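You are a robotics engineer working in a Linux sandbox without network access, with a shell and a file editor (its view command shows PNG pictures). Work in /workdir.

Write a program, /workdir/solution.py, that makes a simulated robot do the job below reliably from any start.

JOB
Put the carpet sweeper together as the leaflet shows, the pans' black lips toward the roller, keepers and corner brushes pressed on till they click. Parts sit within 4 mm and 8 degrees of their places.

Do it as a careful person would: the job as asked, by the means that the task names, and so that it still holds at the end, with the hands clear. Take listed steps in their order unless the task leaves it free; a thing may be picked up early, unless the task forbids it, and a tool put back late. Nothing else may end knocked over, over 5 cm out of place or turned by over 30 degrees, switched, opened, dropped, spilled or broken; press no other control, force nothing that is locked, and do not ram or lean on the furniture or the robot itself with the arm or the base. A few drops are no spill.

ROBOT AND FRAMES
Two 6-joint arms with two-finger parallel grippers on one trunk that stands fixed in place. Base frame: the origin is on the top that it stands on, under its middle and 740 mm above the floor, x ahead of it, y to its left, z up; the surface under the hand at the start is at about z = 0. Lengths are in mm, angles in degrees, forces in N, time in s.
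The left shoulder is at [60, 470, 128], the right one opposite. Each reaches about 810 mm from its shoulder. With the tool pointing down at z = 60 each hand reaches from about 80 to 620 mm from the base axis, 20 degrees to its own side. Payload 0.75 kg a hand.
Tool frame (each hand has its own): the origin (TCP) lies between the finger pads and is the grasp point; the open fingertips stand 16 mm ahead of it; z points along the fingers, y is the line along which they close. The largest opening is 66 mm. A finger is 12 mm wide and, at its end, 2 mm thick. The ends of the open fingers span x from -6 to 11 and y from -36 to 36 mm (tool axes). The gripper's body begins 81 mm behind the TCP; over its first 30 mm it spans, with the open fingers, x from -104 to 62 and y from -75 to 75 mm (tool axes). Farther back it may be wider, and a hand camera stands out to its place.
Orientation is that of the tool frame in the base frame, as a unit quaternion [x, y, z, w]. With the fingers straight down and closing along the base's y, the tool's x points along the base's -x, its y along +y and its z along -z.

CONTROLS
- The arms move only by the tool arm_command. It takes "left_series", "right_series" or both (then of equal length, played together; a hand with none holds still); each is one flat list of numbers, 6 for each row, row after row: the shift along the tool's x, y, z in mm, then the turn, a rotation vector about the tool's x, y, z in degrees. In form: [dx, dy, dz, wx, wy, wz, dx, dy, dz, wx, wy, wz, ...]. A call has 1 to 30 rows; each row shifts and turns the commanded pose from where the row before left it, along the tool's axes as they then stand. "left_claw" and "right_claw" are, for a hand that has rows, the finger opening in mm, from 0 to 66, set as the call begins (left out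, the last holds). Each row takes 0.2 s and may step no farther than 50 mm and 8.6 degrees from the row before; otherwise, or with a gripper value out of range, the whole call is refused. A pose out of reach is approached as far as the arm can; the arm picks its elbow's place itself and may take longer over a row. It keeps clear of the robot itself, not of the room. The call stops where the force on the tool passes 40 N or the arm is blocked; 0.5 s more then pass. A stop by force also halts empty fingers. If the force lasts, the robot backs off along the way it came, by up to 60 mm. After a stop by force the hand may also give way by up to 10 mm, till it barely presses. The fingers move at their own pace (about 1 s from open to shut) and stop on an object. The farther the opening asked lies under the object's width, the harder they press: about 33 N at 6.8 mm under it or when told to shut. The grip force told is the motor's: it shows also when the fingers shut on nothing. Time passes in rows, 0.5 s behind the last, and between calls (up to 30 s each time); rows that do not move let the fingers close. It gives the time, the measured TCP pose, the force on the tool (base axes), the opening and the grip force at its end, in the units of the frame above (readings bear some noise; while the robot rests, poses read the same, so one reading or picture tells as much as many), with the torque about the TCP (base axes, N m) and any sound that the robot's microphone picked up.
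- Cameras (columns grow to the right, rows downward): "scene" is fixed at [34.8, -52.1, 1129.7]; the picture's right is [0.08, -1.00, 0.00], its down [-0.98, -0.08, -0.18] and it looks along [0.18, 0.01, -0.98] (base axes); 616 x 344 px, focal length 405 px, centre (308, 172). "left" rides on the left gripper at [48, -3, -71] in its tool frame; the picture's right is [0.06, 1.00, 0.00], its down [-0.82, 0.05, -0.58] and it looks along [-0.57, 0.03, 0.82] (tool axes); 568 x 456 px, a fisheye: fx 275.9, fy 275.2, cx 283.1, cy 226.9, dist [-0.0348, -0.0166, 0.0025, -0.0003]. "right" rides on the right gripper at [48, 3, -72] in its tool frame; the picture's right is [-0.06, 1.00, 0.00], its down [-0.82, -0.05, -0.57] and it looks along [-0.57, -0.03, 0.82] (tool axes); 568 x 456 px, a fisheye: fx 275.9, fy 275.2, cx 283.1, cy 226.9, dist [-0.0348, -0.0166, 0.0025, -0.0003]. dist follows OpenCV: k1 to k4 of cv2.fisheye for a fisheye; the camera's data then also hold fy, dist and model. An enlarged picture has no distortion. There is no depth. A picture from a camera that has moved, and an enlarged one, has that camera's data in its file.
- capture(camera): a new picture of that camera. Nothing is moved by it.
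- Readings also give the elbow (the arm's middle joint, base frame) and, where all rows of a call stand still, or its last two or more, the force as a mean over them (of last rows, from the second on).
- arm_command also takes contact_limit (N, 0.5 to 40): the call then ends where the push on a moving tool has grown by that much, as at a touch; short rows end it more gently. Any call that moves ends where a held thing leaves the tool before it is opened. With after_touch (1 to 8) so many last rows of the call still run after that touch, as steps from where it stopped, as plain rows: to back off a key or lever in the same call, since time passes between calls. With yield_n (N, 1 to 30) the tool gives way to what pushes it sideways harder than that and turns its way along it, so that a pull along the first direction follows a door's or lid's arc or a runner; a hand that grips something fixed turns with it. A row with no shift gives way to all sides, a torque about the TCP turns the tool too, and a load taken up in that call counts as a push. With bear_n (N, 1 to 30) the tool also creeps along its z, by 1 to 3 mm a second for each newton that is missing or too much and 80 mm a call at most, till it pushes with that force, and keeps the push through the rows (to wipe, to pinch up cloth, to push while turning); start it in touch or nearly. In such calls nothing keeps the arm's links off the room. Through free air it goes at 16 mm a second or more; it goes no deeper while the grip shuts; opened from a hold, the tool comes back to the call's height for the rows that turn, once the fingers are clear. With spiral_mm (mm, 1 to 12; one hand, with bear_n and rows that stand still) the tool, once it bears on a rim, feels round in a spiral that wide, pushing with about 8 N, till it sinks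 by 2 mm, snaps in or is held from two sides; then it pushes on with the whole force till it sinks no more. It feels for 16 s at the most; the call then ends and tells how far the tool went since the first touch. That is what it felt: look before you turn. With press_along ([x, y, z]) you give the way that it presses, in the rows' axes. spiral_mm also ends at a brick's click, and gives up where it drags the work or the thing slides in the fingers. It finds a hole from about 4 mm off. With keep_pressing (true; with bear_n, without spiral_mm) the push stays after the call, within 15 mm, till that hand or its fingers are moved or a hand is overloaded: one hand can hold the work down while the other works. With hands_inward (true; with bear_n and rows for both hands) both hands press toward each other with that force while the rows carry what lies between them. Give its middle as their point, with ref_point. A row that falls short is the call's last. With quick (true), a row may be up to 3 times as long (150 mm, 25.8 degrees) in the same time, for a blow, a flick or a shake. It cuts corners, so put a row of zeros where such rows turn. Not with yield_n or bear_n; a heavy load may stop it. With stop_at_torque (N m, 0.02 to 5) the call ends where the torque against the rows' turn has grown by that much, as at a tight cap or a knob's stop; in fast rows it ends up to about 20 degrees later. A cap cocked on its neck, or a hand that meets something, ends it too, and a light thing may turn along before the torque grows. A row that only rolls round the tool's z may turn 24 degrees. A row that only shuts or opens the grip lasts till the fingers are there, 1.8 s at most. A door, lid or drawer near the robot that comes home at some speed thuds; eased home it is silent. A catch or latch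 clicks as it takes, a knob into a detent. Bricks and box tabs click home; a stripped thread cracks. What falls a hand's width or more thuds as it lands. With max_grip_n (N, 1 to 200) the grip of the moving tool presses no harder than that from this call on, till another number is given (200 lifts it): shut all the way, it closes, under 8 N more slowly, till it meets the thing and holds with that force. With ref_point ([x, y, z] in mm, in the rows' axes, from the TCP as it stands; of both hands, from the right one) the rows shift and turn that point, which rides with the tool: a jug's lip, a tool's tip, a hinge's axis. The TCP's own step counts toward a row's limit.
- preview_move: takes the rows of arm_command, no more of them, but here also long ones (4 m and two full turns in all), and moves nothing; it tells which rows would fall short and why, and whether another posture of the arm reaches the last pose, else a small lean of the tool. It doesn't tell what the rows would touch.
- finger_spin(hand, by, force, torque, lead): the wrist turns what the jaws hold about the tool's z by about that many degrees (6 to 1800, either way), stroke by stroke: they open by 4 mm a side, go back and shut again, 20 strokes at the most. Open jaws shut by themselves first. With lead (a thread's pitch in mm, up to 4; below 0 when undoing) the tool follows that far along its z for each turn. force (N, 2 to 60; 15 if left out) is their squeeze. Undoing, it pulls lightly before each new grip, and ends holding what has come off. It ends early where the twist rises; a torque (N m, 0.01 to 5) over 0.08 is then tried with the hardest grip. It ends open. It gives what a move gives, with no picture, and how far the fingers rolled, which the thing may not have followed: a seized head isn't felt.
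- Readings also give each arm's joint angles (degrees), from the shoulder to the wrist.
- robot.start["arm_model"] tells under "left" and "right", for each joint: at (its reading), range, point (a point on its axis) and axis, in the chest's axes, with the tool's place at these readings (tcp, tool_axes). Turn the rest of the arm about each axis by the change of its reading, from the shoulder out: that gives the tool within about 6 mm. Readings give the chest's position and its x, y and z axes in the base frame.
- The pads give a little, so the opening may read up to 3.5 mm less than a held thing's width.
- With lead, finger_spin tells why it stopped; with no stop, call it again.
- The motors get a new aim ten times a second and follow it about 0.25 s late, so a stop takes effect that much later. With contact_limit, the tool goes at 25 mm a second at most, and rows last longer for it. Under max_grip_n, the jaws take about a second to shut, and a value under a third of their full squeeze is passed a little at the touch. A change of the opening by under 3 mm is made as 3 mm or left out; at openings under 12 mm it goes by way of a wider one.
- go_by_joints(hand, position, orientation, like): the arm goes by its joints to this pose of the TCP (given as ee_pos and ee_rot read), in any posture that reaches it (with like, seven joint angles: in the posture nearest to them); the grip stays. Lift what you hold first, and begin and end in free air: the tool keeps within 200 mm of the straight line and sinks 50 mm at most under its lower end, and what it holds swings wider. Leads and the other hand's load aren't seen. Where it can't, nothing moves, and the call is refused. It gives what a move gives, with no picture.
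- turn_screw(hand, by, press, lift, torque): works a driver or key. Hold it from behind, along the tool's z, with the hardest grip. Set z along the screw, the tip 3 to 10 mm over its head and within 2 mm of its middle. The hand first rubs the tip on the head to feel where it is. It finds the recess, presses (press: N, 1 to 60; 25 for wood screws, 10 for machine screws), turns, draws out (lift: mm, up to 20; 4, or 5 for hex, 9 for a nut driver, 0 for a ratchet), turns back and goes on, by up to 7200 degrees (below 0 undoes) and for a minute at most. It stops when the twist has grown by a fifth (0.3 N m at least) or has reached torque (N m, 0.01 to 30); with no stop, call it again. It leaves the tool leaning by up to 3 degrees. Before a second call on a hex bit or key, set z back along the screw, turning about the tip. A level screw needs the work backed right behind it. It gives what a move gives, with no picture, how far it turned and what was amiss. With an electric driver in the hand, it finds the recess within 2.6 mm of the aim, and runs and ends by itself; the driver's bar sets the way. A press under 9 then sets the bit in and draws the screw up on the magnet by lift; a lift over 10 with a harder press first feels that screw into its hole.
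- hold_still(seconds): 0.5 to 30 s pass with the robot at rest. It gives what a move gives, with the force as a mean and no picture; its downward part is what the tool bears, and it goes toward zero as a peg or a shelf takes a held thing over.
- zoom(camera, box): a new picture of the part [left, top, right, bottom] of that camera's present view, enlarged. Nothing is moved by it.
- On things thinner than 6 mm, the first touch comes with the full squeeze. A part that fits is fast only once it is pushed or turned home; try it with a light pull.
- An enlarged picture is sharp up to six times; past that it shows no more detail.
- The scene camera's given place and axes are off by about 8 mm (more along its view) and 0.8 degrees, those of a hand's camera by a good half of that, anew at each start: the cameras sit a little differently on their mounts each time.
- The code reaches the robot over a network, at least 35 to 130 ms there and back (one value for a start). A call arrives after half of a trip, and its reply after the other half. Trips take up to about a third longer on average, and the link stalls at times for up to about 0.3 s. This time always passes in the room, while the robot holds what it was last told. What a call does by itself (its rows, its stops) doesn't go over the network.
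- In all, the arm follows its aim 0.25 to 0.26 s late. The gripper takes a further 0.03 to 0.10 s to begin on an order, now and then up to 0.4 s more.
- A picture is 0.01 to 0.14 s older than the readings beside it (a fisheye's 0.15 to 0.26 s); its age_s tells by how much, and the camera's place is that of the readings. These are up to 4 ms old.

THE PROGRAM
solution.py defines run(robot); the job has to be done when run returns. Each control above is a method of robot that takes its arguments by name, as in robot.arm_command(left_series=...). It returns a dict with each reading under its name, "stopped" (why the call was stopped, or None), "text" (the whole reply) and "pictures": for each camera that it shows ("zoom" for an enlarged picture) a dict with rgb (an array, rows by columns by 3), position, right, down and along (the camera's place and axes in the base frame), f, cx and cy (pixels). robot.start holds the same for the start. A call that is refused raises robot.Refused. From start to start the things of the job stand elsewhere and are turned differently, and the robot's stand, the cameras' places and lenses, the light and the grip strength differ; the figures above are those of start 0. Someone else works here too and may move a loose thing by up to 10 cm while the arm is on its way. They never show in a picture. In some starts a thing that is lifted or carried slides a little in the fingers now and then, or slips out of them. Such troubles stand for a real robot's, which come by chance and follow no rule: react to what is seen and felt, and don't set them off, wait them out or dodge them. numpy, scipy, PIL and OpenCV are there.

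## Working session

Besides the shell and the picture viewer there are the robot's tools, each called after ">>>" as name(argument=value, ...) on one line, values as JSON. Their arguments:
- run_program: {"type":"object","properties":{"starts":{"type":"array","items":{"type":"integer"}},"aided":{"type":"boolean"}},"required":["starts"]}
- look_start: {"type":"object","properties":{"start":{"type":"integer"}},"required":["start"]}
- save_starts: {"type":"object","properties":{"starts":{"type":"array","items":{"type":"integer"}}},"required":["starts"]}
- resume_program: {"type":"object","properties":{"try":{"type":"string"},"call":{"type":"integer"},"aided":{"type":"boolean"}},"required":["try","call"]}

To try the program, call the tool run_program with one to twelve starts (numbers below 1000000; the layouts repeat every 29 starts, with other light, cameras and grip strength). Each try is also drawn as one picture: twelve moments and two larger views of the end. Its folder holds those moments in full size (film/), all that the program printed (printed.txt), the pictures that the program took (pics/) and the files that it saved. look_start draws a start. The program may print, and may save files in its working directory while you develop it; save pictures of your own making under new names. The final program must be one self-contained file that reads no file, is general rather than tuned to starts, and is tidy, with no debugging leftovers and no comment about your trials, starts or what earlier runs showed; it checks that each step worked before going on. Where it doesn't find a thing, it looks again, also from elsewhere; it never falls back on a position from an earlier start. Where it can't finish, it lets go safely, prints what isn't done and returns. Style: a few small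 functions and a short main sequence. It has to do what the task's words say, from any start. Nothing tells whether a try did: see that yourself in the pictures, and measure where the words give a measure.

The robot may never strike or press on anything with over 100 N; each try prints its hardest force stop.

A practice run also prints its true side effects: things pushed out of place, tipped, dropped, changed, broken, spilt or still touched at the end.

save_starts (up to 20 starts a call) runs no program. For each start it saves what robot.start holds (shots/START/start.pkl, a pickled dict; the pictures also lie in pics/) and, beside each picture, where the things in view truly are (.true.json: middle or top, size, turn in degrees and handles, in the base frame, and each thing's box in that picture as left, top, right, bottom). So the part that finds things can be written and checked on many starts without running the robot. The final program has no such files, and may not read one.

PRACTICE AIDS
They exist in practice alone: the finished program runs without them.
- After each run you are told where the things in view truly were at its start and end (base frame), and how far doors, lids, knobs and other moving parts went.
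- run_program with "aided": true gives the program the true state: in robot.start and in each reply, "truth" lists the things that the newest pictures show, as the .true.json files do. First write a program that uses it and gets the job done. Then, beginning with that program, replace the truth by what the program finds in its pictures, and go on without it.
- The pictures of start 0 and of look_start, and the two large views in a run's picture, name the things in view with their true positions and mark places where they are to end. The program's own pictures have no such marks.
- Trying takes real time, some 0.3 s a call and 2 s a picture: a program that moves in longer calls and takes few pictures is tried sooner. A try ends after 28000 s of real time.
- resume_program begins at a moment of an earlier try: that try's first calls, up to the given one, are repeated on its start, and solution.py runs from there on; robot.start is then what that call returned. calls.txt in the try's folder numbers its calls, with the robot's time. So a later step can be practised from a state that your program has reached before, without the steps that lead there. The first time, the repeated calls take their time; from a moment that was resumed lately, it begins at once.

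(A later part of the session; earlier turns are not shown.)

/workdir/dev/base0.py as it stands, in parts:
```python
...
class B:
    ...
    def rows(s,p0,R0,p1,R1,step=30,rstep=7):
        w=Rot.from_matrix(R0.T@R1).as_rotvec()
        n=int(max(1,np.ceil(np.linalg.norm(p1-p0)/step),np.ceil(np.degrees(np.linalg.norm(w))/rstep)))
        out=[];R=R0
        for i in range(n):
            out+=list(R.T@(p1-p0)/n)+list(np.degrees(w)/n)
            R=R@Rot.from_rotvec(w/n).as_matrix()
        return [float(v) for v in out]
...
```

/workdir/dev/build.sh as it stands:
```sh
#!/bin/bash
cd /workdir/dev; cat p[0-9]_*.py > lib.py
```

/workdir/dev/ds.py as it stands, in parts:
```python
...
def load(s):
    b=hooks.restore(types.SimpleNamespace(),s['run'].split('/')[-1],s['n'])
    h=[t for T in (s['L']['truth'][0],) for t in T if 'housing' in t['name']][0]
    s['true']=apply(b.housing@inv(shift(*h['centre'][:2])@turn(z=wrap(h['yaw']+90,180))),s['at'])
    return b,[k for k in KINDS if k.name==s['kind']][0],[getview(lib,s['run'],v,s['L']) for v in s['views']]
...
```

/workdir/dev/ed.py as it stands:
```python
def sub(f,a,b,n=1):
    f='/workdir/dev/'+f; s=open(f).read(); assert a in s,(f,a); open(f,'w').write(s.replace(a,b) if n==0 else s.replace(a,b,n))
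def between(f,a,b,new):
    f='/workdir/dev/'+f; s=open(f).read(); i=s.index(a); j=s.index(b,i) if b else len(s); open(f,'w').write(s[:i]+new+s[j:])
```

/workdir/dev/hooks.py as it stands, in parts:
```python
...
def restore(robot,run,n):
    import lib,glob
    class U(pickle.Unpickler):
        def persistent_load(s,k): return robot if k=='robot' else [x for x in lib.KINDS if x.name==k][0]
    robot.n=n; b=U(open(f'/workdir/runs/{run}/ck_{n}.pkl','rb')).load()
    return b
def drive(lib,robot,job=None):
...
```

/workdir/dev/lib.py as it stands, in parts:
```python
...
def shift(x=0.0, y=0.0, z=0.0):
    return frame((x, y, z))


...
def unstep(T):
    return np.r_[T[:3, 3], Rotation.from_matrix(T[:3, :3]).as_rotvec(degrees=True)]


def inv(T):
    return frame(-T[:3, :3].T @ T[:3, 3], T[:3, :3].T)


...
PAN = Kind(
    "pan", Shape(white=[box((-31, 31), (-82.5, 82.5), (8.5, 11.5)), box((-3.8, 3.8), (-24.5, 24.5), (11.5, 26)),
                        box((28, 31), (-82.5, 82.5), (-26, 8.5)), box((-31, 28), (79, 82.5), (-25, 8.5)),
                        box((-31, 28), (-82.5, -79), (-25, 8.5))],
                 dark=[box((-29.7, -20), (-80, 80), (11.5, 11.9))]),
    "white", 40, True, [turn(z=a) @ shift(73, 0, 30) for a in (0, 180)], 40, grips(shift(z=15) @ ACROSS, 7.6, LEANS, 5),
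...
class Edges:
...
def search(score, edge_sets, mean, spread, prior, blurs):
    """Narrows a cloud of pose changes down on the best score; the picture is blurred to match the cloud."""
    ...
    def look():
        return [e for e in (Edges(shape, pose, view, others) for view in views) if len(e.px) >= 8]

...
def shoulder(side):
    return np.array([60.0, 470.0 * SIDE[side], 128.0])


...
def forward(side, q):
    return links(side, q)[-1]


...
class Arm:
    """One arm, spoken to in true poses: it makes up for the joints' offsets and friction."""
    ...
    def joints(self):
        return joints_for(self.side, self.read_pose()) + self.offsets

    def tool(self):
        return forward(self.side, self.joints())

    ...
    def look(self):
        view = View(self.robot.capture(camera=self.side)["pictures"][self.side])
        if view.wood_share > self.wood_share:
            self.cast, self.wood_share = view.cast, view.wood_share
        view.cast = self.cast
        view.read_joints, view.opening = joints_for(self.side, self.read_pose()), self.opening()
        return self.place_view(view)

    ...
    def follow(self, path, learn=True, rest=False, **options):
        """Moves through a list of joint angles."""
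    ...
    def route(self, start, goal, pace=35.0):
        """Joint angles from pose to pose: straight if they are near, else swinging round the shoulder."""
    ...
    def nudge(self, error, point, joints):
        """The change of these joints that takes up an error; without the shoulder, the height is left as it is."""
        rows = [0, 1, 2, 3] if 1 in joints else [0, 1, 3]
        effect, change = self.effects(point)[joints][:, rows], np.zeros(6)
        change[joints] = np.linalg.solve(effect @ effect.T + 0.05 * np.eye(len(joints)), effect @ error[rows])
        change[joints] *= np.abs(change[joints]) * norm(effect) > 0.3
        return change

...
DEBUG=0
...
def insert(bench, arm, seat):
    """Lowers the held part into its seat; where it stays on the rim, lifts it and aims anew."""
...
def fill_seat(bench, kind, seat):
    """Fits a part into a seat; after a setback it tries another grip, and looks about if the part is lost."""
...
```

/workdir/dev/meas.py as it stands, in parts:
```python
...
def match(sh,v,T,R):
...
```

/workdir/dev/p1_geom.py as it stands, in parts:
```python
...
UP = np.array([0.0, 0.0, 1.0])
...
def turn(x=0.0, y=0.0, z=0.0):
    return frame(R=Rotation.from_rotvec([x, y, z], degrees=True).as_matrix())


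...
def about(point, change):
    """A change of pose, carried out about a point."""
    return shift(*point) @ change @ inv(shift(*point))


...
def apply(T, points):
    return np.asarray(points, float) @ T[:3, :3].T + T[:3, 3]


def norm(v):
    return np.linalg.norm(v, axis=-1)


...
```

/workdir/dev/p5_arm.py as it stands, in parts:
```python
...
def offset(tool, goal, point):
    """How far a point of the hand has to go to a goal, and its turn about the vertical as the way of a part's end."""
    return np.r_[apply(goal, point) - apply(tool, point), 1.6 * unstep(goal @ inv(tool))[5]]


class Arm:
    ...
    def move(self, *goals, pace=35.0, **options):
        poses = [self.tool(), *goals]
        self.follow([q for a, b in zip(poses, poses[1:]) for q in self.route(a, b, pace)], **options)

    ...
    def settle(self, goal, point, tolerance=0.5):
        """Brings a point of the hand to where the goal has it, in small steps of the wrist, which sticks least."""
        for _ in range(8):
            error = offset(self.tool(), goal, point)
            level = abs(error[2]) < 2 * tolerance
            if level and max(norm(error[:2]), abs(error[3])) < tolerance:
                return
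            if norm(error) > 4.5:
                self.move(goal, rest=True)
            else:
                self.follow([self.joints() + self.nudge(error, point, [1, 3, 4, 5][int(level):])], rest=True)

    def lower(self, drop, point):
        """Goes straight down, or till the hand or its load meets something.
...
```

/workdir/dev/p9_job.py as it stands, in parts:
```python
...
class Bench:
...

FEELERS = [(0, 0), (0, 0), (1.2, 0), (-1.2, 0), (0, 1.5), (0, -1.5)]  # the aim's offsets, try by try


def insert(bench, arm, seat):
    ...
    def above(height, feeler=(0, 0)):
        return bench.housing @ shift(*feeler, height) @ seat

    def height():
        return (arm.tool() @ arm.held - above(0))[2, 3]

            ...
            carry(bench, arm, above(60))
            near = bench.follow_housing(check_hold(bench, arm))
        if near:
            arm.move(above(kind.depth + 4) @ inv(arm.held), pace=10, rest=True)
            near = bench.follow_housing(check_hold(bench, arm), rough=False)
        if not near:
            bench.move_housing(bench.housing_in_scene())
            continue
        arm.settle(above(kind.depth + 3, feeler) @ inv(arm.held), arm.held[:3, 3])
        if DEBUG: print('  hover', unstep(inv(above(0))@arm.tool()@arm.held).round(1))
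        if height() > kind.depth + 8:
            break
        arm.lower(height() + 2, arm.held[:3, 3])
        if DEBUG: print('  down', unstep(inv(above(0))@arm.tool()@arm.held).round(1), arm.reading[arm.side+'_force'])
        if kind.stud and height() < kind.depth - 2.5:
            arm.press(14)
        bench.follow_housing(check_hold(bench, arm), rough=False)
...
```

```bash
cd /workdir/dev; cat p2_shapes.py p4_kin.py
```

```text
# ---------------------------------------------------------------- the things (z up; origin: see each)

def tooth(x0, x1, ys, z0, bevel0=1.4, bevel1=1.4):
    """A piece of the housing's wall between two slots with bevelled mouths."""
    return np.vstack([box((x0, x1), ys, (z0, 41.4)), box((x0 + bevel0, x1 - bevel1), ys, (44,))])


def make_housing():
    """Origin on the table under its middle; x along the rails, y along the roller."""
    rail, wall = (84, 96), (126, 130)
    return Shape(4.0, red=mirrored(
        box((-110, 110), (-130, 130), (0, 4)), box((105.5, 110), (-126, 126), (4, 43.6)),
        box((-110, 110), wall, (4, 33)), tooth(-48.4, 48.4, wall, 33), tooth(55.6, 110, wall, 33, bevel1=0),
        box((-105.5, 105.5), rail, (4, 25.6)), box((-27, 27), rail, (25.6, 34.8)), box((33, 105.5), rail, (25.6, 33)),
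        tooth(3.6, 27, rail, 34.8), tooth(33, 48.4, rail, 33), tooth(55.6, 76.8, rail, 33),
        tooth(83.4, 105.5, rail, 33, bevel1=0),
        box((76.8, 83.4), (84, 86.6), (33, 42.2)), box((76.8, 83.4), (93.5, 96), (33, 42.2)),
        box((82.5, 105.5), (96, 126), (4, 37.1)), rod(2, [(37.1, 3.5), (45.9, 3.5), (47.3, 2.3)], 8) + [92.5, 111, 0]),
        rubber=mirrored(box((110, 114), (-120, 120), (8, 20))))


HOUSING = make_housing()

# The leaflet leans back from its lower edge; the hands keep off it by a margin.
LEAFLET = Shape(8.0, white=[apply(turn(y=30), box((0, 3), (-210, 210), (8, 308)))])
LEAFLET_ZONE = [apply(turn(y=30), box((-14, 3), (-220, 220), (h, h + 12))) for h in range(0, 320, 12)]

# The robot's mast and the feet of its arms.
MAST, FOOT = [(54, 60), (30, 900)], [(112, 90), (102, 135), (55, 190)]  # radii and heights
FIXTURES = [rod(2, [(0, radius), (height, radius)]) + [x, y, 0]
            for x, y, sizes in ((0, 0, MAST), (60, 470, FOOT), (60, -470, FOOT)) for radius, height in sizes]

# In the tool's axes, with the gripper shut: the end of one finger, all of it, and the body with its camera.
FINGER_END = np.vstack([box((-1.7, 8.6), (0.1, 0.2), (16,)), box((-13.9, 16), (3.2, 15), (-20,))])
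FINGER_ROOT = box((-26, 33), (4, 29), (-55,))
FINGER = Shape(6.0, dark=[np.vstack([FINGER_END, FINGER_ROOT]),
                          np.vstack([FINGER_ROOT, box((-22, 33), (4, 60), (-76,))])])
BODY = Shape(30.0, dark=[box((-22, 27), (-80, 80), (-107, -76)), box((38, 66), (-14, 14), (-100, -71)),
                         box((-120, -60), (-30, 30), (-150, -100)), rod(2, [(-200, 35), (-107, 35)], 6)])
FINGERTIPS = np.array([3.5, 0, 16])
MIRROR = np.diag([1.0, -1.0, 1.0, 1.0])
OPEN = 66.0
STANDOFF = shift(15, 0, -100)  # from a grip back to where the hand looks at the part first


@functools.cache
def hand_points(opening, withdrawn=False):
    """Points all over the hand; if asked, also those of its body at the stand-off."""
    finger = np.vstack([FINGER.p, FINGER_END]) + [0, opening / 2, 0]
    body = np.vstack([BODY.p, *BODY.solids])
    return np.vstack([finger, finger * [1, -1, 1], body, apply(STANDOFF, body)[:len(body) * withdrawn]])


Grip = collections.namedtuple("Grip", "tool width cost roll", defaults=(0, 0))
GAP = 6.0  # room between an open finger and the part
SPARE = 8.0  # the cost of a grip that serves only to get a part out of a bad place


def grips(base, width, leans, sink=0.0, slides=(0,), rolls=(0,), cost=0.0):
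    """Ways to hold a part with the fingertips at the origin of a pose, closing along its y and coming down its z.

    The hand may face either way, slide towards its camera, lean about the line of its jaws (then it stays higher
    by up to `sink`) and be rolled, so that the part has to turn as the fingers close."""
    return [Grip(base @ turn(z=yaw) @ turn(y=180) @ shift(slide, 0, -sink * abs(np.sin(np.radians(lean))))
                 @ turn(y=lean) @ turn(x=roll) @ shift(*-FINGERTIPS), width, cost, roll)
            for yaw in (0, 180) for slide in slides for lean in leans for roll in rolls]


def spare_grips(shape, line, width, places, depth=2):
    """Grips that close along the y of a pose at these places, from wherever round that line the hand is clear."""
    def clear(tool, opening):
        points = apply(inv(tool), shape.p)
        folded = np.c_[points[:, 0], np.abs(points[:, 1]) - opening / 2, points[:, 2]]
        return not (FINGER.contains(folded).any() or BODY.contains(points).any()
                    or shape.contains(apply(tool, hand_points(opening))).any())

    tools = [shift(*place) @ line @ turn(y=lean) @ turn(z=yaw) @ shift(*depth * UP - FINGERTIPS)
             for place in places for lean in np.arange(0, 360, 22.5) for yaw in (0, 180)]
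    return [Grip(tool, width, SPARE) for tool in tools if clear(tool, width + 2) and clear(tool, width + 2 * GAP)]


@dataclasses.dataclass(eq=False)
class Kind:
    """A kind of part. Its origin is its middle, its long side lies along y, and z is up when it is fitted."""
    name: str
    shape: Shape
    colour: str  # the colour of the patch that it makes from above
    level: float  # the height of that patch
    long: bool
    seats: list  # where it belongs, in the housing's axes
    depth: float  # how far above its seat it first meets the housing
    grips: list
    pinches: list  # where else it can be held, as told to spare_grips
    rests: list  # how it may stand or lie when it is looked for
    layings: list = None  # how it may be put down, if otherwise
    tipped: list = ()  # from lying on its side to poses out of which it falls there
    round_about: int = None  # the axis about which it is round
    reversible: bool = True  # whether a half turn about z leaves it the same
    stud: tuple = None  # where to press on it to make it click

    def __post_init__(self):
        def on_table(poses):
            return [shift(z=-apply(pose, np.vstack(self.shape.solids))[:, 2].min()) @ pose for pose in poses]

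        self.rests, self.layings = on_table(self.rests), on_table(self.layings or self.rests)
        self.turns = np.array([turn(z=a) for a in (0, 180)[:1 + self.reversible]])
        self.free = np.ones(3)
        if self.round_about:
            self.free[self.round_about] = 0.02
            spins = [turn(*a * np.eye(3)[self.round_about]) for a in range(0, 360, 15)]
            self.turns = np.array([a @ b for a in self.turns for b in spins])

    def rise(self, pose):
        """The height of the part's middle line at its higher end."""
        return pose[2, 3] + 86 * self.long * abs(pose[2, 1])

    def spread(self, pose, moves, turns):
        """How far a pose may be off, put from the axes in which the pose is given into the part's own."""
        share = pose[:3, :3] ** 2
        return np.r_[moves @ share, turns @ share * self.free]


ACROSS, ALONG, THROUGH, LEANS = turn(z=90), np.eye(4), turn(x=90), range(-50, 51, 10)
UPRIGHT, ON_SIDES, CORNERS = [np.eye(4)], [turn(y=90)], list(itertools.product((1, -1), (-1, 1)))
# The rings of tufts on a corner brush: points on their rims, each with the way to the dark gap beside it.
TUFTS = [(11.5 * UP + (2.68 * ring + 0.72 * way) * out, way * out) for ring, way in (
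    (1, 1), (2, -1), (2, 1), (3, -1), (3, 1), (4, -1)) for out in rod(2, [(0, 1)], 7 * ring)]

ROLLER = Kind(
    "roller", Shape(steel=[rod(1, [(-82, 9.5), (82, 9.5)]), rod(1, [(-95, 3), (95, 3)], 12)],
                    bristles=[rod(1, [(-77.5, 20.7), (77.5, 20.7)])]),
    "bristles", 32, True, [shift(z=37.8)], 9.2, grips(shift(z=-9) @ ACROSS, 42, LEANS, 5, slides=(28,)),
    [(ACROSS, 42, [(0, 0, 0), (0, 55, 0)], 8)], UPRIGHT, round_about=1)
COMB = Kind(
    "comb", Shape(yellow=[box((-2.5, 2.5), (-95, 95), (-7.7, 9.2)), box((-2.5, 2.5), (-15, 15), (9.2, 24.5)),
                          box((-1.75, 1.75), (-80, 80), (-24.5, -7.7))]),
    "yellow", 35, True, [shift(x, 0, 35.2) for x in (30, -30)], 16.5,
    grips(shift(z=12.5) @ ACROSS, 5, LEANS, 5)
    + grips(shift(z=12.5), 30, (-52, -45, 45, 52), 5, slides=(-2, 2), cost=4),
    [(ACROSS, 5, [(0, 0, 16), (0, 40, 2), (0, 80, 2), (0, 0, -15), (0, 50, -15)]), (ALONG, 30, [(0, 0, 16)]),
     (THROUGH, 33.7, [(0, 45, -7.6)], 1.5), (THROUGH, 17, [(0, 88, 0.7)], 1.5)],
    UPRIGHT + ON_SIDES, ON_SIDES, [about((2.5, 0, 24.5), turn(y=50)), about((1.75, 0, -24.5), turn(y=-50))])
PAN = Kind(
    "pan", Shape(white=[box((-31, 31), (-82.5, 82.5), (8.5, 11.5)), box((-3.8, 3.8), (-24.5, 24.5), (11.5, 26)),
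                        box((28, 31), (-82.5, 82.5), (-26, 8.5)), box((-31, 28), (79, 82.5), (-25, 8.5)),
                        box((-31, 28), (-82.5, -79), (-25, 8.5))],
                 dark=[box((-29.7, -20), (-80, 80), (11.5, 11.9))]),
    "white", 40, True, [turn(z=a) @ shift(73, 0, 30) for a in (0, 180)], 40, grips(shift(z=15) @ ACROSS, 7.6, LEANS, 5),
    [(ACROSS, 7.6, [(0, 0, 19)]), (ALONG, 49, [(0, 0, 18)]), (ALONG, 3.5, box((-17, 12), (-80.7, 80.7), (-12,))),
     (ACROSS, 3, box((29.5,), (-45, 0, 45), (-14,))), (THROUGH, 3, box((-18,), (-45, 0, 45), (10,)))],
    UPRIGHT, UPRIGHT + ON_SIDES + [turn(y=-90)], reversible=False)
BRUSH = Kind(
    "corner brush", Shape(1.5, TUFTS, olive=[rod(2, [(-11.5, 11), (2.5, 11)]), rod(2, [(2.5, 10), (11.5, 11.2)])]),
    "olive", 18, False, [shift(92.5 * x, 111 * y, 49.2) for x, y in CORNERS], 11,
    grips(shift(z=-0.5), 22, (*LEANS, -90, 90), 5) + grips(turn(y=180), 22, (-45, 0, 45), 5, cost=3),
    [(turn(x=a), 22 + 9 * abs(np.sin(np.radians(2 * a))), [(0, 0, 0)], 0) for a in range(0, 180, 15)],
    UPRIGHT + [turn(x=90)], round_about=2, reversible=False, stud=(0, 0, 11.5))
WHEEL = Kind(
    "wheel", Shape(2.0, dark=[rod(1, [(-7, 23.5), (-5.5, 25), (5.5, 25), (7, 23.5)])],
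                   white=[rod(1, [(-7.5, 17), (7.5, 17)]), rod(1, [(-13.5, 5), (-11.5, 7), (11.5, 7), (13.5, 5)], 12)],
                   steel=[rod(1, [(-21, 3), (21, 3)], 12)]),
    "dark", 36, False, [shift(52 * x, 111 * y, 36) for x, y in CORNERS], 15,
    grips(shift(z=13), 14, (0,)) + grips(shift(z=-4) @ ACROSS, 50, LEANS, 5, cost=3),
    [(ACROSS, 50, [(0, 0, 0)], 3)], UPRIGHT + [turn(x=56)], round_about=1)
KEEPER = Kind(
    "keeper", Shape(blue=[box((-6, 6), (-88, 88), (-2.1, 2.8)), box((-5.75, 5.75), (-16, 16), (2.8, 11.5))]
                    + mirrored(rod(2, [(-11.5, 2), (-2.1, 2.7)], 16) + [0, 80, 0])),
    "blue", 14, True, [shift(0, y, 47.3) @ turn(z=90) for y in (90, -90)], 9.4,
    grips(shift(z=4) @ ACROSS, 11.5, LEANS, 5) + grips(shift(z=4.5), 32, (-90, -45, 45, 90), 5, cost=6)
    + grips(shift(-3, 0, 0.3) @ turn(y=90) @ ACROSS, 5, (0,), slides=(30,), rolls=(-18, 0, 18), cost=3)
    + grips(shift(z=4.5) @ turn(y=180) @ ACROSS, 12, (-15, 0, 15), 5),
    [(ACROSS, 12, [(0, 0, 5), (0, 30, 0), (0, 60, 0)]), (ALONG, 32, [(0, 0, 7)]),
     (THROUGH, 5, [(0, 30, 0.3), (0, 60, 0.3)])],
    UPRIGHT + ON_SIDES, tipped=[about((6, 0, 11.5), turn(y=50))], stud=(0, 0, 11.5))
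KINDS = [ROLLER, COMB, PAN, BRUSH, WHEEL, KEEPER]  # in the leaflet's order


# ---------------------------------------------------------------- the arms' geometry

SIDE = {"left": 1, "right": -1}
UPPER, FORE, HAND = np.array([59.5, 0, 300.0]), 300.0, 199.7
LIMITS = np.array([[-170, -100, 22, -170, 12, -170], [170, 68, 174, 170, 122, 170]])
STIFFNESS = np.array([4.8, 4.8, 4.0, 1.2, 1.2, 1.2])  # N m per degree that a joint is held back


def shoulder(side):
    return np.array([60.0, 470.0 * SIDE[side], 128.0])


def links(side, q):
    """The frames behind each of the six joints; the last one is the tool's."""
    T, frames = frame(shoulder(side)), []
    for move in (turn(z=q[0]), turn(y=q[1]), frame(UPPER) @ turn(y=q[2]), shift(z=FORE) @ turn(z=q[3]),
                 turn(y=q[4]), turn(z=q[5]) @ shift(z=HAND)):
        T = T @ move
        frames.append(T)
    return frames


def forward(side, q):
    return links(side, q)[-1]


def wrist_from_shoulder(side, tools):
    return tools[..., :3, 3] - HAND * tools[..., :3, 2] - shoulder(side)


def joints_for(side, tools):
    """The joint angles (elbow up) for tool poses; the arm is stretched if a pose lies too far out."""
    x, y, z = np.moveaxis(wrist_from_shoulder(side, tools), -1, 0)
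    out, upper, crank = np.hypot(x, y), norm(UPPER), np.arctan2(UPPER[0], UPPER[2])
    bend = np.arccos(np.clip((out ** 2 + z ** 2 - upper ** 2 - FORE ** 2) / (2 * upper * FORE), -1, 1))
    slope = np.arctan2(out, z) - np.arctan2(FORE * np.sin(bend), upper + FORE * np.cos(bend)) + bend
    swing = np.arctan2(y, x)
    along = np.stack([np.cos(swing) * np.sin(slope), np.sin(swing) * np.sin(slope), np.cos(slope)], -1)
    across = np.stack([-np.sin(swing), np.cos(swing), 0 * swing], -1)
    R = np.stack([np.cross(across, along), across, along], -2) @ tools[..., :3, :3]
    return np.degrees(np.stack([swing, slope - bend - crank, bend + crank, np.arctan2(R[..., 1, 2], R[..., 0, 2]),
                                np.arccos(R[..., 2, 2].clip(-1, 1)), np.arctan2(R[..., 2, 1], -R[..., 2, 0])], -1))


def overhang(side, q):
    """How far the elbow stands out beside or behind the shoulder, where a wall may be; 1 is as far as it may."""
    elbow = UPPER[0] * np.cos(np.radians(q[..., 1])) + UPPER[2] * np.sin(np.radians(q[..., 1]))
    return np.maximum(elbow * np.sin(np.radians(q[..., 0])) * SIDE[side] / 45, -elbow / 100) * (elbow < 0)


def strain(side, tools):
    """How ill an arm is suited to work at tool poses: 0 is easy, 100 and more is out of the question."""
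    q = joints_for(side, tools)
    reach = norm(wrist_from_shoulder(side, tools) + 40 * UP)
    room, out = np.minimum(q - LIMITS[0], LIMITS[1] - q).min(-1), overhang(side, q)
    return 3 * ramp(reach, 520, 590) ** 2 + ramp(room, 20, 5) + out + 100 * ((reach > 590) | (room < 5) | (out > 0.9))


def within_reach(side, tool, reach=580):
    """The pose, moved towards the shoulder or away from it as far as the arm needs it."""
    while norm(wrist := wrist_from_shoulder(side, tool)) > reach:
        tool = shift(*-3 * unit(wrist[:2])) @ tool
    while overhang(side, joints_for(side, tool)) > 1:
        tool = shift(*3 * unit(wrist[:2])) @ tool
    return tool


def downward(p, yaw=0.0, pitch=0.0, roll=0.0):
    """A tool pose with the fingers down; at yaw 0 the camera is on the robot's side of them."""
    return frame(p) @ turn(z=yaw) @ turn(y=180) @ turn(y=pitch) @ turn(x=roll)


def facing(side, target, depth, lean=0.0, sway=0.0, spin=0.0):
    """A tool pose from which the hand's camera sees a point."""
    pose = frame(target) @ turn(z=heading(target - shoulder(side))) @ turn(y=180 - lean) @ turn(x=sway) @ turn(z=spin)
    return within_reach(side, pose @ shift(-15, 0, -depth), 560)
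```

```bash
cd /workdir; cat solution.py; cat dev/tr.py | head -60; cat dev/t87.py
```

```text
import sys; sys.path.insert(0,'/workdir/dev')
import hooks,lib
lib.DEBUG=1; lib.checkpoint=hooks.checkpoint
def job(robot,benches):
    b=hooks.restore(robot,'036_start154',233); benches.append(b)
    for s in range(4): lib.fill_seat(b,lib.BRUSH,s)
def run(robot):
    hooks.drive(lib,robot,job)
# tr.py RUN name a b : true pose of the named parts in the housing's frame, when it changes
import pickle,sys,numpy as np
from lib import *
np.set_printoptions(precision=1,suppress=True,linewidth=200)
run,name=sys.argv[1:3]; a,b=map(int,sys.argv[3:5])
L=pickle.load(open(f"/workdir/runs/{run.replace('_','_start')}/log.pkl",'rb'))
H=None;last=None
for n,T in sorted(L['truth'].items()):
    for t in T:
        if 'housing' in t['name']: H=shift(*t['centre'][:2])@turn(z=wrap(t['yaw']+90,180))
    if a<=n<=b:
        s=[(apply(inv(H),t['centre']).round(1).tolist(),round(float(t['yaw']-heading(H[:2,0]))),t['tilt'],t['foot_top_z']) for t in T if name in t['name']]
        s=[x for x in s if len(sys.argv)>5 or norm(np.array(x[0][:2]))<170]
        if s!=last and s: print(n,s); last=s
import re,glob,numpy as np,collections
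np.set_printoptions(precision=1,suppress=True,linewidth=200)
D=collections.defaultdict(list)
for f in sorted(glob.glob('/workdir/runs/03[3-9]*/out.txt')+glob.glob('/workdir/runs/027*/out.txt')):
    kind=None; hover=None
    for l in open(f):
        if m:=re.match(r'(roller|comb|pan|corner brush|wheel|keeper) \d \d+',l): kind=m[1]; first=True
        v=lambda: np.array(re.search(r'\[(.*?)\]',l)[1].split(),float)
        if l.startswith('  hover'): hover=v()
        if l.startswith('  down') and hover is not None: down=v()
        if l.startswith('  seat') and hover is not None: D[kind].append((f.split('/')[3],first,hover,down,v())); hover=None; first=False
for k,rs in D.items():
    F=[r for r in rs if r[1]]
    print(k,len(F),len(rs),'hover rms',np.sqrt(np.mean([r[2][:2]**2 for r in F],0)),'swerve',np.sqrt(np.mean([(r[3]-r[2])[:2]**2 for r in F],0)))
    print('  ',np.sort([r[4][2] for r in F]))
from lib import KINDS
for kind in KINDS:
    rs=D[kind.name]; e=np.array([r[4] for r in rs]); rise=e[:,2]+1.5*kind.long*np.abs(e[:,3])
    old=e[:,2]<min(kind.depth-5,6); new=rise<min(kind.depth-4,11)
    print(kind.name,len(rs),old.sum(),new.sum(),'old only',e[old&~new][:,[2,3]].tolist(),'new only',e[new&~old][:,[2,3]].tolist()[:8])
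```

```bash
cd /workdir; cat > solution.py <<'E'
import sys; sys.path.insert(0,'/workdir/dev')
import hooks,lib
lib.DEBUG=1; lib.checkpoint=hooks.checkpoint
def job(robot,benches):
    b=hooks.restore(robot,'036_start152',181); benches.append(b)
    def lower(arm,drop,point):
        np=lib.np
        q, first = arm.joints(), arm.nudge(np.array([0, 0, -min(drop, 8), 0]), point, [1, 3, 4, 5])
        t0=arm.tool()@arm.held
        print('q',q,'first',first)
        rest = arm.route(lib.forward(arm.side, q + first), lib.shift(z=-drop) @ arm.tool(), 4) if drop > 8 else []
        arm.look()
        for p in [[q + first * f for f in (0.3, 0.65, 1)]]+[rest[i:i+2] for i in range(0,6,2)]:
            arm.follow(p, learn=False, contact_limit=10); arm.look()
            print(robot.n,lib.unstep(lib.inv(t0)@arm.tool()@arm.held).round(1),arm.joints()-p[-1],arm.reading['right_force'])
        raise RuntimeError
    lib.Arm.lower=lower
    lib.fill_seat(b,lib.PAN,1)
def run(robot):
    hooks.drive(lib,robot,job)
E
cd dev; export OMP_NUM_THREADS=1 OPENBLAS_NUM_THREADS=1; python t87.py | cut -c1-900
```

```text
roller 32 33 hover rms [3.  0.4] swerve [2.9 0.9]
   [-4.9 -3.4 -3.4 -3.2 -3.  -2.5 -2.5 -2.1 -1.8 -1.6 -1.5 -1.1 -1.  -0.8 -0.7 -0.3 -0.1 -0.1  0.   0.2  0.4  0.9  0.9  0.9  1.2  1.3  1.3  1.7  1.7  1.8  2.7  3.8]
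comb 70 115 hover rms [0.4 0.5] swerve [0.7 1.2]
   [-2.1 -1.6 -1.6 -1.6 -1.5 -1.5 -1.4 -1.4 -1.3 -1.2 -1.1 -1.1 -1.1 -1.1 -1.  -1.  -1.  -1.  -0.9 -0.9 -0.9 -0.8 -0.8 -0.8 -0.7 -0.7 -0.7 -0.6 -0.6 -0.5 -0.5 -0.5 -0.4 -0.4 -0.4 -0.4 -0.4 -0.4 -0.3
 -0.3 -0.3 -0.2 -0.2 -0.1 -0.1  0.2  0.2  0.2  0.2  0.6  0.7  1.6  1.6  2.9  3.3  4.6  5.2  6.1  6.5  6.7  6.7  7.   7.2  7.3  8.4  9.1  9.5  9.8 11.3 18.7]
pan 68 97 hover rms [0.4 0.4] swerve [0.9 1.9]
   [-0.3 -0.2 -0.2 -0.1  0.   0.  -0.   0.   0.  -0.   0.   0.   0.1  0.1  0.1  0.1  0.1  0.2  0.2  0.2  0.2  0.2  0.3  0.3  0.3  0.3  0.4  0.4  0.5  0.5  0.5  0.5  0.5  0.5  0.5  0.5  0.5  0.6  0.6
  0.6  0.6  0.6  0.7  0.7  0.7  0.7  0.7  0.7  0.8  0.8  0.9  1.   1.5  1.8 18.6 20.2 21.8 22.3 25.5 26.6 27.8 30.3 30.8 31.8 31.9 35.1 37.7 38. ]
corner brush 125 162 hover rms [0.6 0.5] swerve [1.  1.1]
   [-1.2 -1.1 -0.9 -0.7 -0.7 -0.3 -0.3 -0.3 -0.3  0.   0.   0.1  0.1  0.1  0.2  0.2  0.2  0.2  0.4  0.4  0.4  0.5  0.7  0.8  0.9  1.   1.   1.1  1.2  1.2  1.5  1.6  1.7  1.7  1.9  1.9  1.9  1.9  2.2
  2.3  2.4  2.5  2.5  2.8  2.9  3.   3.   3.1  3.1  3.2  3.3  3.3  3.4  3.4  3.5  3.6  3.6  3.7  3.8  3.8  4.   4.   4.   4.4  4.4  4.5  4.5  4.6  4.6  4.6  4.7  4.8  4.8  4.8  4.9  5.1  5.1  5.2
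  5.3  5.4  5.4  5.5  5.5  5.5  5.5  5.5  5.5  5.6  5.6  5.6  5.7  5.7  5.8  5.8  5.9  5.9  5.9  5.9  6.   6.   6.   6.1  6.1  6.1  6.1  6.1  6.1  6.2  6.3  6.4  6.4  6.5  6.5  6.6  6.6  6.6  6.6
  6.9  7.2  7.4  7.4  7.5  7.5  7.8  8.7]
wheel 115 115 hover rms [2.6 0.3] swerve [2.6 0.9]
   [-1.1 -1.  -1.  -0.7 -0.7 -0.6 -0.5 -0.5 -0.5 -0.5 -0.5 -0.4 -0.4 -0.3 -0.3 -0.2 -0.2 -0.2 -0.1 -0.1 -0.1 -0.1 -0.1 -0.1 -0.1  0.   0.   0.   0.  -0.   0.   0.   0.   0.1  0.1  0.1  0.1  0.1  0.1
  0.2  0.2  0.2  0.2  0.2  0.2  0.2  0.2  0.2  0.2  0.2  0.3  0.3  0.3  0.3  0.3  0.3  0.3  0.3  0.3  0.3  0.3  0.3  0.3  0.4  0.4  0.4  0.4  0.4  0.4  0.4  0.4  0.4  0.4  0.4  0.4  0.4  0.5  0.5
  0.5  0.5  0.5  0.5  0.5  0.5  0.5  0.5  0.5  0.6  0.6  0.6  0.6  0.7  0.7  0.7  0.7  0.7  0.7  0.7  0.8  0.8  0.8  0.9  0.9  0.9  1.   1.1  1.2  1.4  1.5  1.7  2.3  2.7  3.2  3.5  3.7]
keeper 55 64 hover rms [0.4 0.4] swerve [0.9 0.8]
   [-1.  -0.9 -0.7 -0.6 -0.5 -0.4 -0.2 -0.2 -0.2 -0.1  0.   0.   0.1  0.3  0.4  0.4  0.5  0.6  0.6  0.7  0.7  0.8  0.8  0.8  0.8  1.   1.   1.   1.   1.1  1.2  1.2  1.2  1.4  1.5  1.6  1.8  2.4  3.
  3.5  3.9  4.1  4.1  4.1  4.3  4.5  5.1  5.2  5.3  5.5  5.5  5.7  7.   7.4  8.4]
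roller 33 33 30 old only [[1.3, 3.3], [3.8, 3.4], [2.0, 2.4]] new only []
comb 115 63 100 old only [] new only [[7.3, -1.7], [7.7, -1.7], [7.9, -1.2], [6.1, 0.2], [7.0, -2.0], [7.2, -2.2], [7.4, -1.6], [7.4, -1.9]]
pan 97 63 63 old only [] new only []
corner brush 162 117 145 old only [] new only [[6.1, 0.5], [6.4, -0.7], [6.5, 0.1], [6.4, -0.9], [6.4, -0.2], [6.1, -0.1], [6.0, -0.4], [6.6, -0.2]]
wheel 115 115 115 old only [] new only []
keeper 64 53 54 old only [[3.0, -1.8]] new only [[5.1, -0.1], [5.2, -0.1]]
```

>>> resume_program(try="036_start152", call=181, aided=true)

```text
start 152: the program ran to its end; ended at 377 s after 30 calls; force stops 0; side effects: cs pan0 is still touched; picture: runs/038_start152/film.png
truly, at the start (base frame, mm): carpet sweeper housing middle [337.0, 31.0, 24.0], turned -90.0 degrees; brush roller middle [468.0, 350.0, 29.0], turned -90.0 degrees; sweeper comb middle [403.0, 350.0, 31.0], turned -90.0 degrees; dust pan middle [412.0, -242.0, 30.0], turned 81.0 degrees; sweeper wheel middle [309.0, -164.0, 31.0], turned -90.0 degrees; sweeper wheel middle [309.0, -228.0, 31.0], turned -90.0 degrees; sweeper comb middle [358.0, 350.0, 31.0], turned -90.0 degrees; dust pan middle [45.0, -262.0, 26.0], turned 124.0 degrees; sweeper wheel middle [309.0, -292.0, 31.0], turned -90.0 degrees; sweeper wheel middle [309.0, -356.0, 31.0], turned -90.0 degrees; axle keeper middle [103.0, 112.0, 12.0], turned 146.0 degrees; corner brush middle [494.0, -14.0, 12.0], turned 14.0 degrees; corner brush middle [449.0, -375.0, 16.0], turned 34.0 degrees; axle keeper middle [239.0, 424.0, 15.0], turned -72.0 degrees; corner brush middle [247.0, -459.0, 12.0], turned 143.0 degrees; corner brush middle [116.0, -78.0, 12.0],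 turned -96.0 degrees
truly, at the end (base frame, mm): carpet sweeper housing middle [337.0, 31.0, 24.0], turned -90.0 degrees; brush roller middle [338.0, 30.0, 38.0], turned 90.0 degrees; sweeper comb middle [367.0, 30.0, 35.0], turned 90.0 degrees; dust pan middle [266.0, 39.0, 51.0], turned 90.0 degrees; sweeper wheel middle [309.0, -164.0, 31.0], turned -90.0 degrees; sweeper wheel middle [309.0, -228.0, 31.0], turned -90.0 degrees; sweeper comb middle [307.0, 30.0, 35.0], turned 90.0 degrees; dust pan middle [409.0, 30.0, 31.0], turned -91.0 degrees; sweeper wheel middle [309.0, -292.0, 31.0], turned -90.0 degrees; sweeper wheel middle [309.0, -356.0, 31.0], turned -90.0 degrees; axle keeper middle [103.0, 112.0, 12.0], turned 146.0 degrees; corner brush middle [494.0, -14.0, 12.0], turned 14.0 degrees; corner brush middle [449.0, -375.0, 16.0], turned 34.0 degrees; axle keeper middle [239.0, 424.0, 15.0], turned -72.0 degrees; corner brush middle [247.0, -459.0, 12.0], turned 143.0 degrees; corner brush middle [116.0, -78.0, 12.0], turned -96.0 degrees
Traceback (most recent call last):
RuntimeError
 211 calls
```

```bash
cd /workdir; cat runs/038_start152/out.txt | cut -c1-200; cd dev; export OMP_NUM_THREADS=1 OPENBLAS_NUM_THREADS=1; python tr.py 038_152 pan 190 215; cat > t89.py <<'E'
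import re,glob,numpy as np,collections,sys
np.set_printoptions(precision=1,suppress=True,linewidth=200)
want=sys.argv[1]
for f in sorted(glob.glob('/workdir/runs/03[3-9]*/out.txt')+glob.glob('/workdir/runs/04*/out.txt')+glob.glob('/workdir/runs/027*/out.txt')):
    kind=None; hover=None; rows=[]
    def flush():
        if len(rows)>1 or rows and rows[0][2][2]>float(sys.argv[2]):
            print(f.split('/')[3],head,plan)
            for r in rows: print('     ',r[0][:3],r[1][:3],r[2])
    for l in open(f):
        if m:=re.match(r'(roller|comb|pan|corner brush|wheel|keeper) \d \d+',l):
            flush(); rows=[]; kind=m[1]; head=l.strip()
        v=lambda: np.array(re.search(r'\[(.*?)\]',l)[1].split(),float)
        if l.startswith(' plan'): plan=' '.join(l.split()[1:3])
        if kind!=want: continue
        if l.startswith('  hover'): hover=v()
        if l.startswith('  down') and hover is not None: down=v()
        if l.startswith('  seat') and hover is not None: rows.append((hover,down,v())); hover=None
    flush()
E
python t89.py pan 5
```

```text
pan 1 181
 plan right 6 7.6 cost 0.3 0.7 0.0 to [263.  32.  33.  -0.  -0. 180.]
  part 0.95 0.86 [ 0.   0.2 -0.4  0.   0.1 -0.2]
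  part 0.97 0.81 [-0.3 -0.5  0.5  0.1  0.2  0. ]
  part 0.9 0.5 [-0.5  0.6  0.2  0.2  0.1 -0.2]
  grip 6.9 27.5 [ 0.2 -0.3  0.4  0.3  0.5  0.3]
  held 6.9
  part 0.82 0.71 [-0.1 -0.3 -4.5  0.  -0.4 -0.3]
  housing 1.0 [-0.8 -0.9 -2.4 -0.   0.2 -0.3]
  held 6.9
  part 0.93 0.7 [ 0.   0.6 -0.8 -0.3 -0.3 -0.1]
  housing 1.0 [ 0.9  0.3 -0.1 -0.  -0.2  0.1]
  hover [ 0.  -1.6 44.3 -0.9 -0.2 -0.1]
q [ 66.26  30.65  68.86   4.4   70.03 155.86] first [ 0.    0.86  0.    0.   -0.2  -0.  ]
205 [-0.2 -1.3 -6.8  0.2 -0.2 -0.1] [ 0.01 -0.12  0.03  0.1  -0.36  0.01] [-0.2, -1.5, 1.0]
207 [  0.1  -1.8 -11.5  -0.2  -0.2  -0.1] [ 0.01 -0.3  -0.2   0.21 -0.12  0.1 ] [0.4, -1.7, 4.3]
209 [ -1.8   0.8 -17.7   0.3  -0.2  -0.3] [-0.21 -0.23 -0.69  0.01  0.89  0.16] [-0.4, -5.2, 6.8]
211 [ -2.5  -0.9 -25.9  -0.2  -0.1  -0.1] [-0.28 -0.17 -0.64  0.21  0.37 -0.16] [-0.6, -0.2, 3.5]
Traceback (most recent call last):
  File "/workdir/dev/hooks.py", line 67, in drive
    if job: job(robot,benches)
            ~~~^^^^^^^^^^^^^^^
  File "solution.py", line 18, in job
    lib.fill_seat(b,lib.PAN,1)
    ~~~~~~~~~~~~~^^^^^^^^^^^^^
  File "/workdir/dev/lib.py", line 1746, in fill_seat
    bring(bench, leg, seat)
    ~~~~~^^^^^^^^^^^^^^^^^^
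  File "/workdir/dev/lib.py", line 1699, in bring
    insert(bench, arm, goal)
    ~~~~~~^^^^^^^^^^^^^^^^^^
  File "/workdir/dev/lib.py", line 1646, in insert
    arm.lower(height() + 2, arm.held[:3, 3])
    ~~~~~~~~~^^^^^^^^^^^^^^^^^^^^^^^^^^^^^^^
  File "solution.py", line 16, in lower
    raise RuntimeError
RuntimeError
190 [([72.0, -1.0, 31.0], -91, 0, [5.0, 57.0])]
191 [([-75.0, 0.0, 90.0], 90, 1, [63.0, 117.0]), ([72.0, -1.0, 31.0], -91, 0, [5.0, 57.0])]
193 [([-74.0, -1.0, 74.0], 89, 0, [48.0, 101.0]), ([72.0, -1.0, 31.0], -91, 0, [5.0, 57.0])]
195 [([-73.0, 0.0, 74.0], 90, 0, [48.0, 101.0]), ([72.0, -1.0, 31.0], -91, 0, [5.0, 57.0])]
196 [([-73.0, 0.0, 75.0], 89, 0, [48.0, 101.0]), ([72.0, -1.0, 31.0], -91, 0, [5.0, 57.0])]
197 [([-72.0, 2.0, 75.0], 89, 1, [48.0, 102.0]), ([72.0, -1.0, 31.0], -91, 0, [5.0, 57.0])]
198 [([-72.0, 1.0, 75.0], 89, 1, [48.0, 102.0]), ([72.0, -1.0, 31.0], -91, 0, [5.0, 57.0])]
199 [([-73.0, 1.0, 75.0], 89, 1, [48.0, 102.0]), ([72.0, -1.0, 31.0], -91, 0, [5.0, 57.0])]
200 [([-73.0, 0.0, 75.0], 89, 0, [48.0, 101.0]), ([72.0, -1.0, 31.0], -91, 0, [5.0, 57.0])]
201 [([-73.0, 0.0, 75.0], 89, 0, [49.0, 102.0]), ([72.0, -1.0, 31.0], -91, 0, [5.0, 57.0])]
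202 [([-73.0, 2.0, 76.0], 89, 1, [48.0, 103.0]), ([72.0, -1.0, 31.0], -91, 0, [5.0, 57.0])]
204 [([-73.0, 4.0, 69.0], 89, 1, [42.0, 96.0]), ([72.0, -1.0, 31.0], -91, 0, [5.0, 57.0])]
206 [([-73.0, 5.0, 65.0], 89, 4, [33.0, 96.0]), ([72.0, -1.0, 31.0], -91, 0, [5.0, 57.0])]
207 [([-73.0, 5.0, 64.0], 89, 4, [33.0, 96.0]), ([72.0, -1.0, 31.0], -91, 0, [5.0, 57.0])]
208 [([-71.0, 5.0, 58.0], 90, 8, [21.0, 96.0]), ([72.0, -1.0, 31.0], -91, 0, [5.0, 57.0])]
210 [([-71.0, 8.0, 51.0], 90, 14, [5.0, 97.0]), ([72.0, -1.0, 31.0], -91, 0, [5.0, 57.0])]
027_start2 pan 0 329 right 18
      [-0.3 -0.3 42.1] [-1.8 -4.9 28.2] [-1.  -3.7 26.6  2.6  1.7  0.5]
      [ 0.4  0.3 43.5] [-0.3 -3.5 27.4] [-0.5 -2.4 27.2  1.6  1.6  0. ]
      [ 1.4  0.4 43.6] [-0.6 -1.7 33.2] [ 0.  -0.5 33.9 -0.5  0.6 -0.2]
      [-1.1 -0.2 43.5] [-1.2  0.3  1. ] [-1.7  0.5  0.7  0.3 -0.1 -0.4]
027_start28 pan 1 225 right 6
      [ 0.2 -0.4 42.3] [ 0.3  3.7 28.1] [-1.6  4.3 31.8 -2.7 -0.2 -0.1]
      [ 0.5  0.1 43.6] [-0.3 -1.   0.5] [-1.  -0.5  0.8 -0.1  0.2  0.7]
027_start53 pan 1 178 right 5
      [ 1.1 -0.8 42.6] [ 0.  -1.1 21. ] [ -0.4  -9.2  20.2 -14.7  -0.7  -0.5]
      [-0.1 -1.9 42.6] [-1.9  2.7 24. ] [ -2.6  -4.5  25.3 -10.    0.1  -0.1]
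      [-0.1  1.4 42.2] [ 0.4 -1.2 20.8] [-0.1  3.4 19.9 13.4 -0.4 -0.5]
027_start63 pan 1 175 right 6
      [-0.4  0.3 42.2] [ 0.2  5.7 20.6] [-0.3  7.2 21.8 -7.2 -0.5 -0.1]
      [-0.  -0.7 42.4] [ 0.2  0.8 20.1] [  0.7  -0.9  18.9 -14.4  -0.6  -0. ]
      [-1.6 -0.2 41.4] [-0.8  3.5 20.4] [ -0.8   3.5  18.3 -14.2  -0.9   0.1]
034_start97 pan 0 161 right 18
      [-0.1 -0.3 41.7] [ 0.3 -0.1 39.6] [ 0.6  1.4 38.   0.5  0.6  0.4]
      [-0.2  0.  43.9] [ 1.3 -0.1  0.4] [ 0.5 -0.1  0.3  0.1  0.3 -0.1]
034_start99 pan 0 142 right 18
      [ 0.4 -0.1 43.6] [-1.4 -2.2 30.6] [-1.1 -1.5 31.9 -0.1  1.6  0.2]
      [-1.1 -0.7 41.9] [0.  0.4 0.7] [-0.4  0.6  0.2  0.2  0.5  0.3]
035_start115 pan 1 202 right 6
      [-0.4 -1.6 43. ] [-0.1  3.  26.8] [-0.5  1.2 27.8 -4.1 -0.6  0.3]
      [ 0.3 -1.6 46.5] [-0.3  0.8 23.2] [ -1.5  -3.1  23.5 -11.3  -0.6  -0. ]
      [ 1.7 10.7 45.3] [ 1.7 10.  40.9] [ 1.5 10.3 41.4 -0.2 -0.2 -0.2]
      [ 4.   8.8 44.1] [ 3.5  7.  40.9] [ 3.1  7.2 41.6 -0.3 -0.2  0.2]
      [ 3.2  8.1 45.9] [ 2.6  7.2 41.4] [ 2.4  7.4 41.6 -0.2  0.   0.1]
      [ 1.3  7.2 47.8] [ 0.9  5.1 41.5] [ 0.9  5.3 41.5 -0.2 -0.1  0.1]
035_start91 pan 1 193 right 6
      [-0.7 -0.3 42.3] [-1.   2.8 31.4] [-0.8  1.8 30.8 -0.7 -0.3  0.2]
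      [-0.  -0.  43.6] [-1.4 -0.9  1. ] [-0.9 -1.2  0.5  0.1 -0.2 -0.3]
036_start150 pan 0 154 right 18
      [ 0.1  0.2 43.8] [-2.3 -3.  29.5] [-1.9 -1.9 30.3  1.2  2.   0.1]
      [-0.1  0.4 42.8] [-1.1 -1.9  0.3] [-1.2 -1.6  0.3  0.   0.9  0. ]
036_start152 pan 1 181 right 6
      [-0.1 -0.3 43.2] [-2.   1.9 17.4] [ -1.9   0.3  18.6 -13.5  -0.3  -0. ]
      [-0.2  0.1 43.7] [-2.9  3.3 23.7] [ -2.6  -3.8  24.9 -10.    0.5  -0.6]
      [ 4.7 14.5 42.4] [ 4.5 14.5 40.8] [ 4.6 14.9 40.8  0.3 -0.2 -0.3]
036_start158 pan 0 203 right 5
      [ 0.1  0.2 42.2] [ 0.7  1.6 37.7] [ 0.7  1.6 37.7  0.5 -0.3 -0.2]
      [-0.5  0.  42.4] [-3.4 -2.5 33.4] [-1.4 -1.3 36.1 -0.5  1.2  0.2]
      [ 1.5  0.3 42.9] [0.3 0.5 0.6] [ 0.9  1.1  0.   0.2 -0.1 -0. ]
036_start164 pan 1 213 right 15
      [-0.4 -0.3 43.6] [ 0.   2.9 34.8] [-0.4  1.2 35.1 -0.  -0.1 -1. ]
      [ 0.2 -0.3 42.7] [-1.9  0.1 24.4] [ -2.4  -3.6  24.5 -10.7   0.4   0.9]
      [-1.2 -0.3 42.2] [-2.7  0.3 23.1] [ -2.9  -3.5  24.6 -11.   -0.1  -0.1]
      [ 4.6 10.6 43.3] [ 4.2 10.2 39.3] [ 2.3  5.4 39.2  1.  -0.4 -1.8]
      [-0.4 -1.3 42.4] [-0.2  0.1 34.6] [-0.2 -1.5 35.6 -1.6 -0.4 -0.3]
      [ 0.3  1.  41.2] [ 0.5  0.7 10.7] [ 0.7  1.  11.2 -2.2  0.2 -0.1]
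036_start171 pan 0 145 right 18
      [-0.2  0.2 42.8] [-1.7 -5.1 22.9] [-1.  -2.2 25.5  5.5  1.7 -0. ]
      [ 0.3  0.1 42.4] [-1.2 -2.4 31.3] [-1.2 -1.2 33.3 -0.6  1.1 -0.1]
      [ 0.7  0.  42.4] [ 1.4 -0.2  1.1] [0.9 0.5 0.3 0.  0.1 0.1]
036_start171 pan 1 216 right 6
      [ 0.4  0.  42.8] [ 1.3  5.4 20.2] [ 1.4  2.1 22.3 -8.9 -0.3 -0.3]
      [-0.1 -0.1 42.8] [-0.5 -0.1 -0.4] [-0.5  0.  -0.3  0.3 -0.1  0.4]
```

```bash
cd /workdir/dev; mkdir -p bak/c8; cp p?_*.py bak/c8/; python - <<'E'
from ed import *
sub('p5_arm.py','''        """Brings a point of the hand to where the goal has it, in small steps of the wrist, which sticks least."""
''','''        """Brings a point of the hand to where the goal has it, in small steps of the wrist, which sticks least.

        Tells whether it is about there."""
''')
sub('p5_arm.py','''abs(error[3])) < tolerance:
                return
''','''abs(error[3])) < tolerance:
                break
''')
sub('p5_arm.py','''[int(level):])], rest=True)
''','''[int(level):])], rest=True)
        return norm(offset(self.tool(), goal, point)) < 5.5
''')
sub('p9_job.py','''FEELERS = [(0, 0), (0, 0), (1.2, 0), (-1.2, 0), (0, 1.5), (0, -1.5)]  # the aim's offsets, try by try
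''','''def way_in(arm, seat):
    """The tool poses on a part's way into its seat.

    A pan goes in with its near end first and is laid against that rail, so that the far end clears the other."""
    kind, near = arm.load.kind, np.sign(apply(inv(seat), shoulder(arm.side))[1])
    if kind is not PAN:
        return [shift(z=kind.depth + 3) @ seat @ inv(arm.held)]
    stages = (-2, -2, 48, 4), (-2, -2, 39, 4), (-2, 3, 37, 4), (-2, 3, 29, 3), (0, 0, 22, 0)
    return [seat @ shift(x, near * y, z) @ about(-25 * UP, turn(x=-near * tilt)) @ inv(arm.held)
            for x, y, z, tilt in stages]


FEELERS = [(0, 0), (0, 0), (1.2, 0), (-1.2, 0), (0, 1.5), (0, -1.5)]  # the aim's offsets, try by try
''')
between('p9_job.py','        arm.settle(above(kind.depth + 3, feeler)','        arm.lower(height() + 2','''        hover, *stages = way_in(arm, above(0, feeler))
        if not arm.settle(hover, arm.held[:3, 3]):
            break
        if DEBUG: print('  hover', unstep(inv(above(0))@arm.tool()@arm.held).round(1))
        if stages:
            with contextlib.suppress(Setback):
                arm.move(*stages, pace=3, learn=False, contact_limit=10)
            if DEBUG: print('  led', unstep(inv(above(0))@arm.tool()@arm.held).round(1), arm.reading[arm.side+'_force'], arm.reading['stopped'])
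''')
E
cat ed.py; sed -n '/^def way_in/,/^def check_seat/p' p9_job.py; ./build.sh; grep -n "def about" -A4 p1_geom.py
```

```text
def sub(f,a,b,n=1):
    f='/workdir/dev/'+f; s=open(f).read(); assert a in s,(f,a); open(f,'w').write(s.replace(a,b) if n==0 else s.replace(a,b,n))
def between(f,a,b,new):
    f='/workdir/dev/'+f; s=open(f).read(); i=s.index(a); j=s.index(b,i) if b else len(s); open(f,'w').write(s[:i]+new+s[j:])
def way_in(arm, seat):
    """The tool poses on a part's way into its seat.

    A pan goes in with its near end first and is laid against that rail, so that the far end clears the other."""
    kind, near = arm.load.kind, np.sign(apply(inv(seat), shoulder(arm.side))[1])
    if kind is not PAN:
        return [shift(z=kind.depth + 3) @ seat @ inv(arm.held)]
    stages = (-2, -2, 48, 4), (-2, -2, 39, 4), (-2, 3, 37, 4), (-2, 3, 29, 3), (0, 0, 22, 0)
    return [seat @ shift(x, near * y, z) @ about(-25 * UP, turn(x=-near * tilt)) @ inv(arm.held)
            for x, y, z, tilt in stages]


FEELERS = [(0, 0), (0, 0), (1.2, 0), (-1.2, 0), (0, 1.5), (0, -1.5)]  # the aim's offsets, try by try


def insert(bench, arm, seat):
    """Lowers the held part into its seat; where it stays on the rim, lifts it and aims anew."""
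    kind = arm.load.kind

    def above(height, feeler=(0, 0)):
        return bench.housing @ shift(*feeler, height) @ seat

    def height():
        return (arm.tool() @ arm.held - above(0))[2, 3]

    near = False
    for feeler in FEELERS:
        if not near:
            carry(bench, arm, above(60))
            near = bench.follow_housing(check_hold(bench, arm))
        if near:
            arm.move(above(kind.depth + 4) @ inv(arm.held), pace=10, rest=True)
            near = bench.follow_housing(check_hold(bench, arm), rough=False)
        if not near:
            bench.move_housing(bench.housing_in_scene())
            continue
        hover, *stages = way_in(arm, above(0, feeler))
        if not arm.settle(hover, arm.held[:3, 3]):
            break
        if DEBUG: print('  hover', unstep(inv(above(0))@arm.tool()@arm.held).round(1))
        if stages:
            with contextlib.suppress(Setback):
                arm.move(*stages, pace=3, learn=False, contact_limit=10)
            if DEBUG: print('  led', unstep(inv(above(0))@arm.tool()@arm.held).round(1), arm.reading[arm.side+'_force'], arm.reading['stopped'])
        arm.lower(height() + 2, arm.held[:3, 3])
        if DEBUG: print('  down', unstep(inv(above(0))@arm.tool()@arm.held).round(1), arm.reading[arm.side+'_force'])
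        if kind.stud and height() < kind.depth - 2.5:
            arm.press(14)
        bench.follow_housing(check_hold(bench, arm), rough=False)
        if DEBUG: print('  seat', unstep(inv(above(0))@arm.tool()@arm.held).round(1))
        rise = kind.rise(inv(bench.housing) @ arm.load.pose) - seat[2, 3]
        if rise < (4 if kind.stud else min(kind.depth - 3.5, 11.5)) or "snap" in arm.heard:
            return
    raise Setback(f"the {kind.name} does not go into its place")


def check_seat(bench, arm, part):
46:def about(point, change):
47-    """A change of pose, carried out about a point."""
48-    return shift(*point) @ change @ inv(shift(*point))
49-
50-
```

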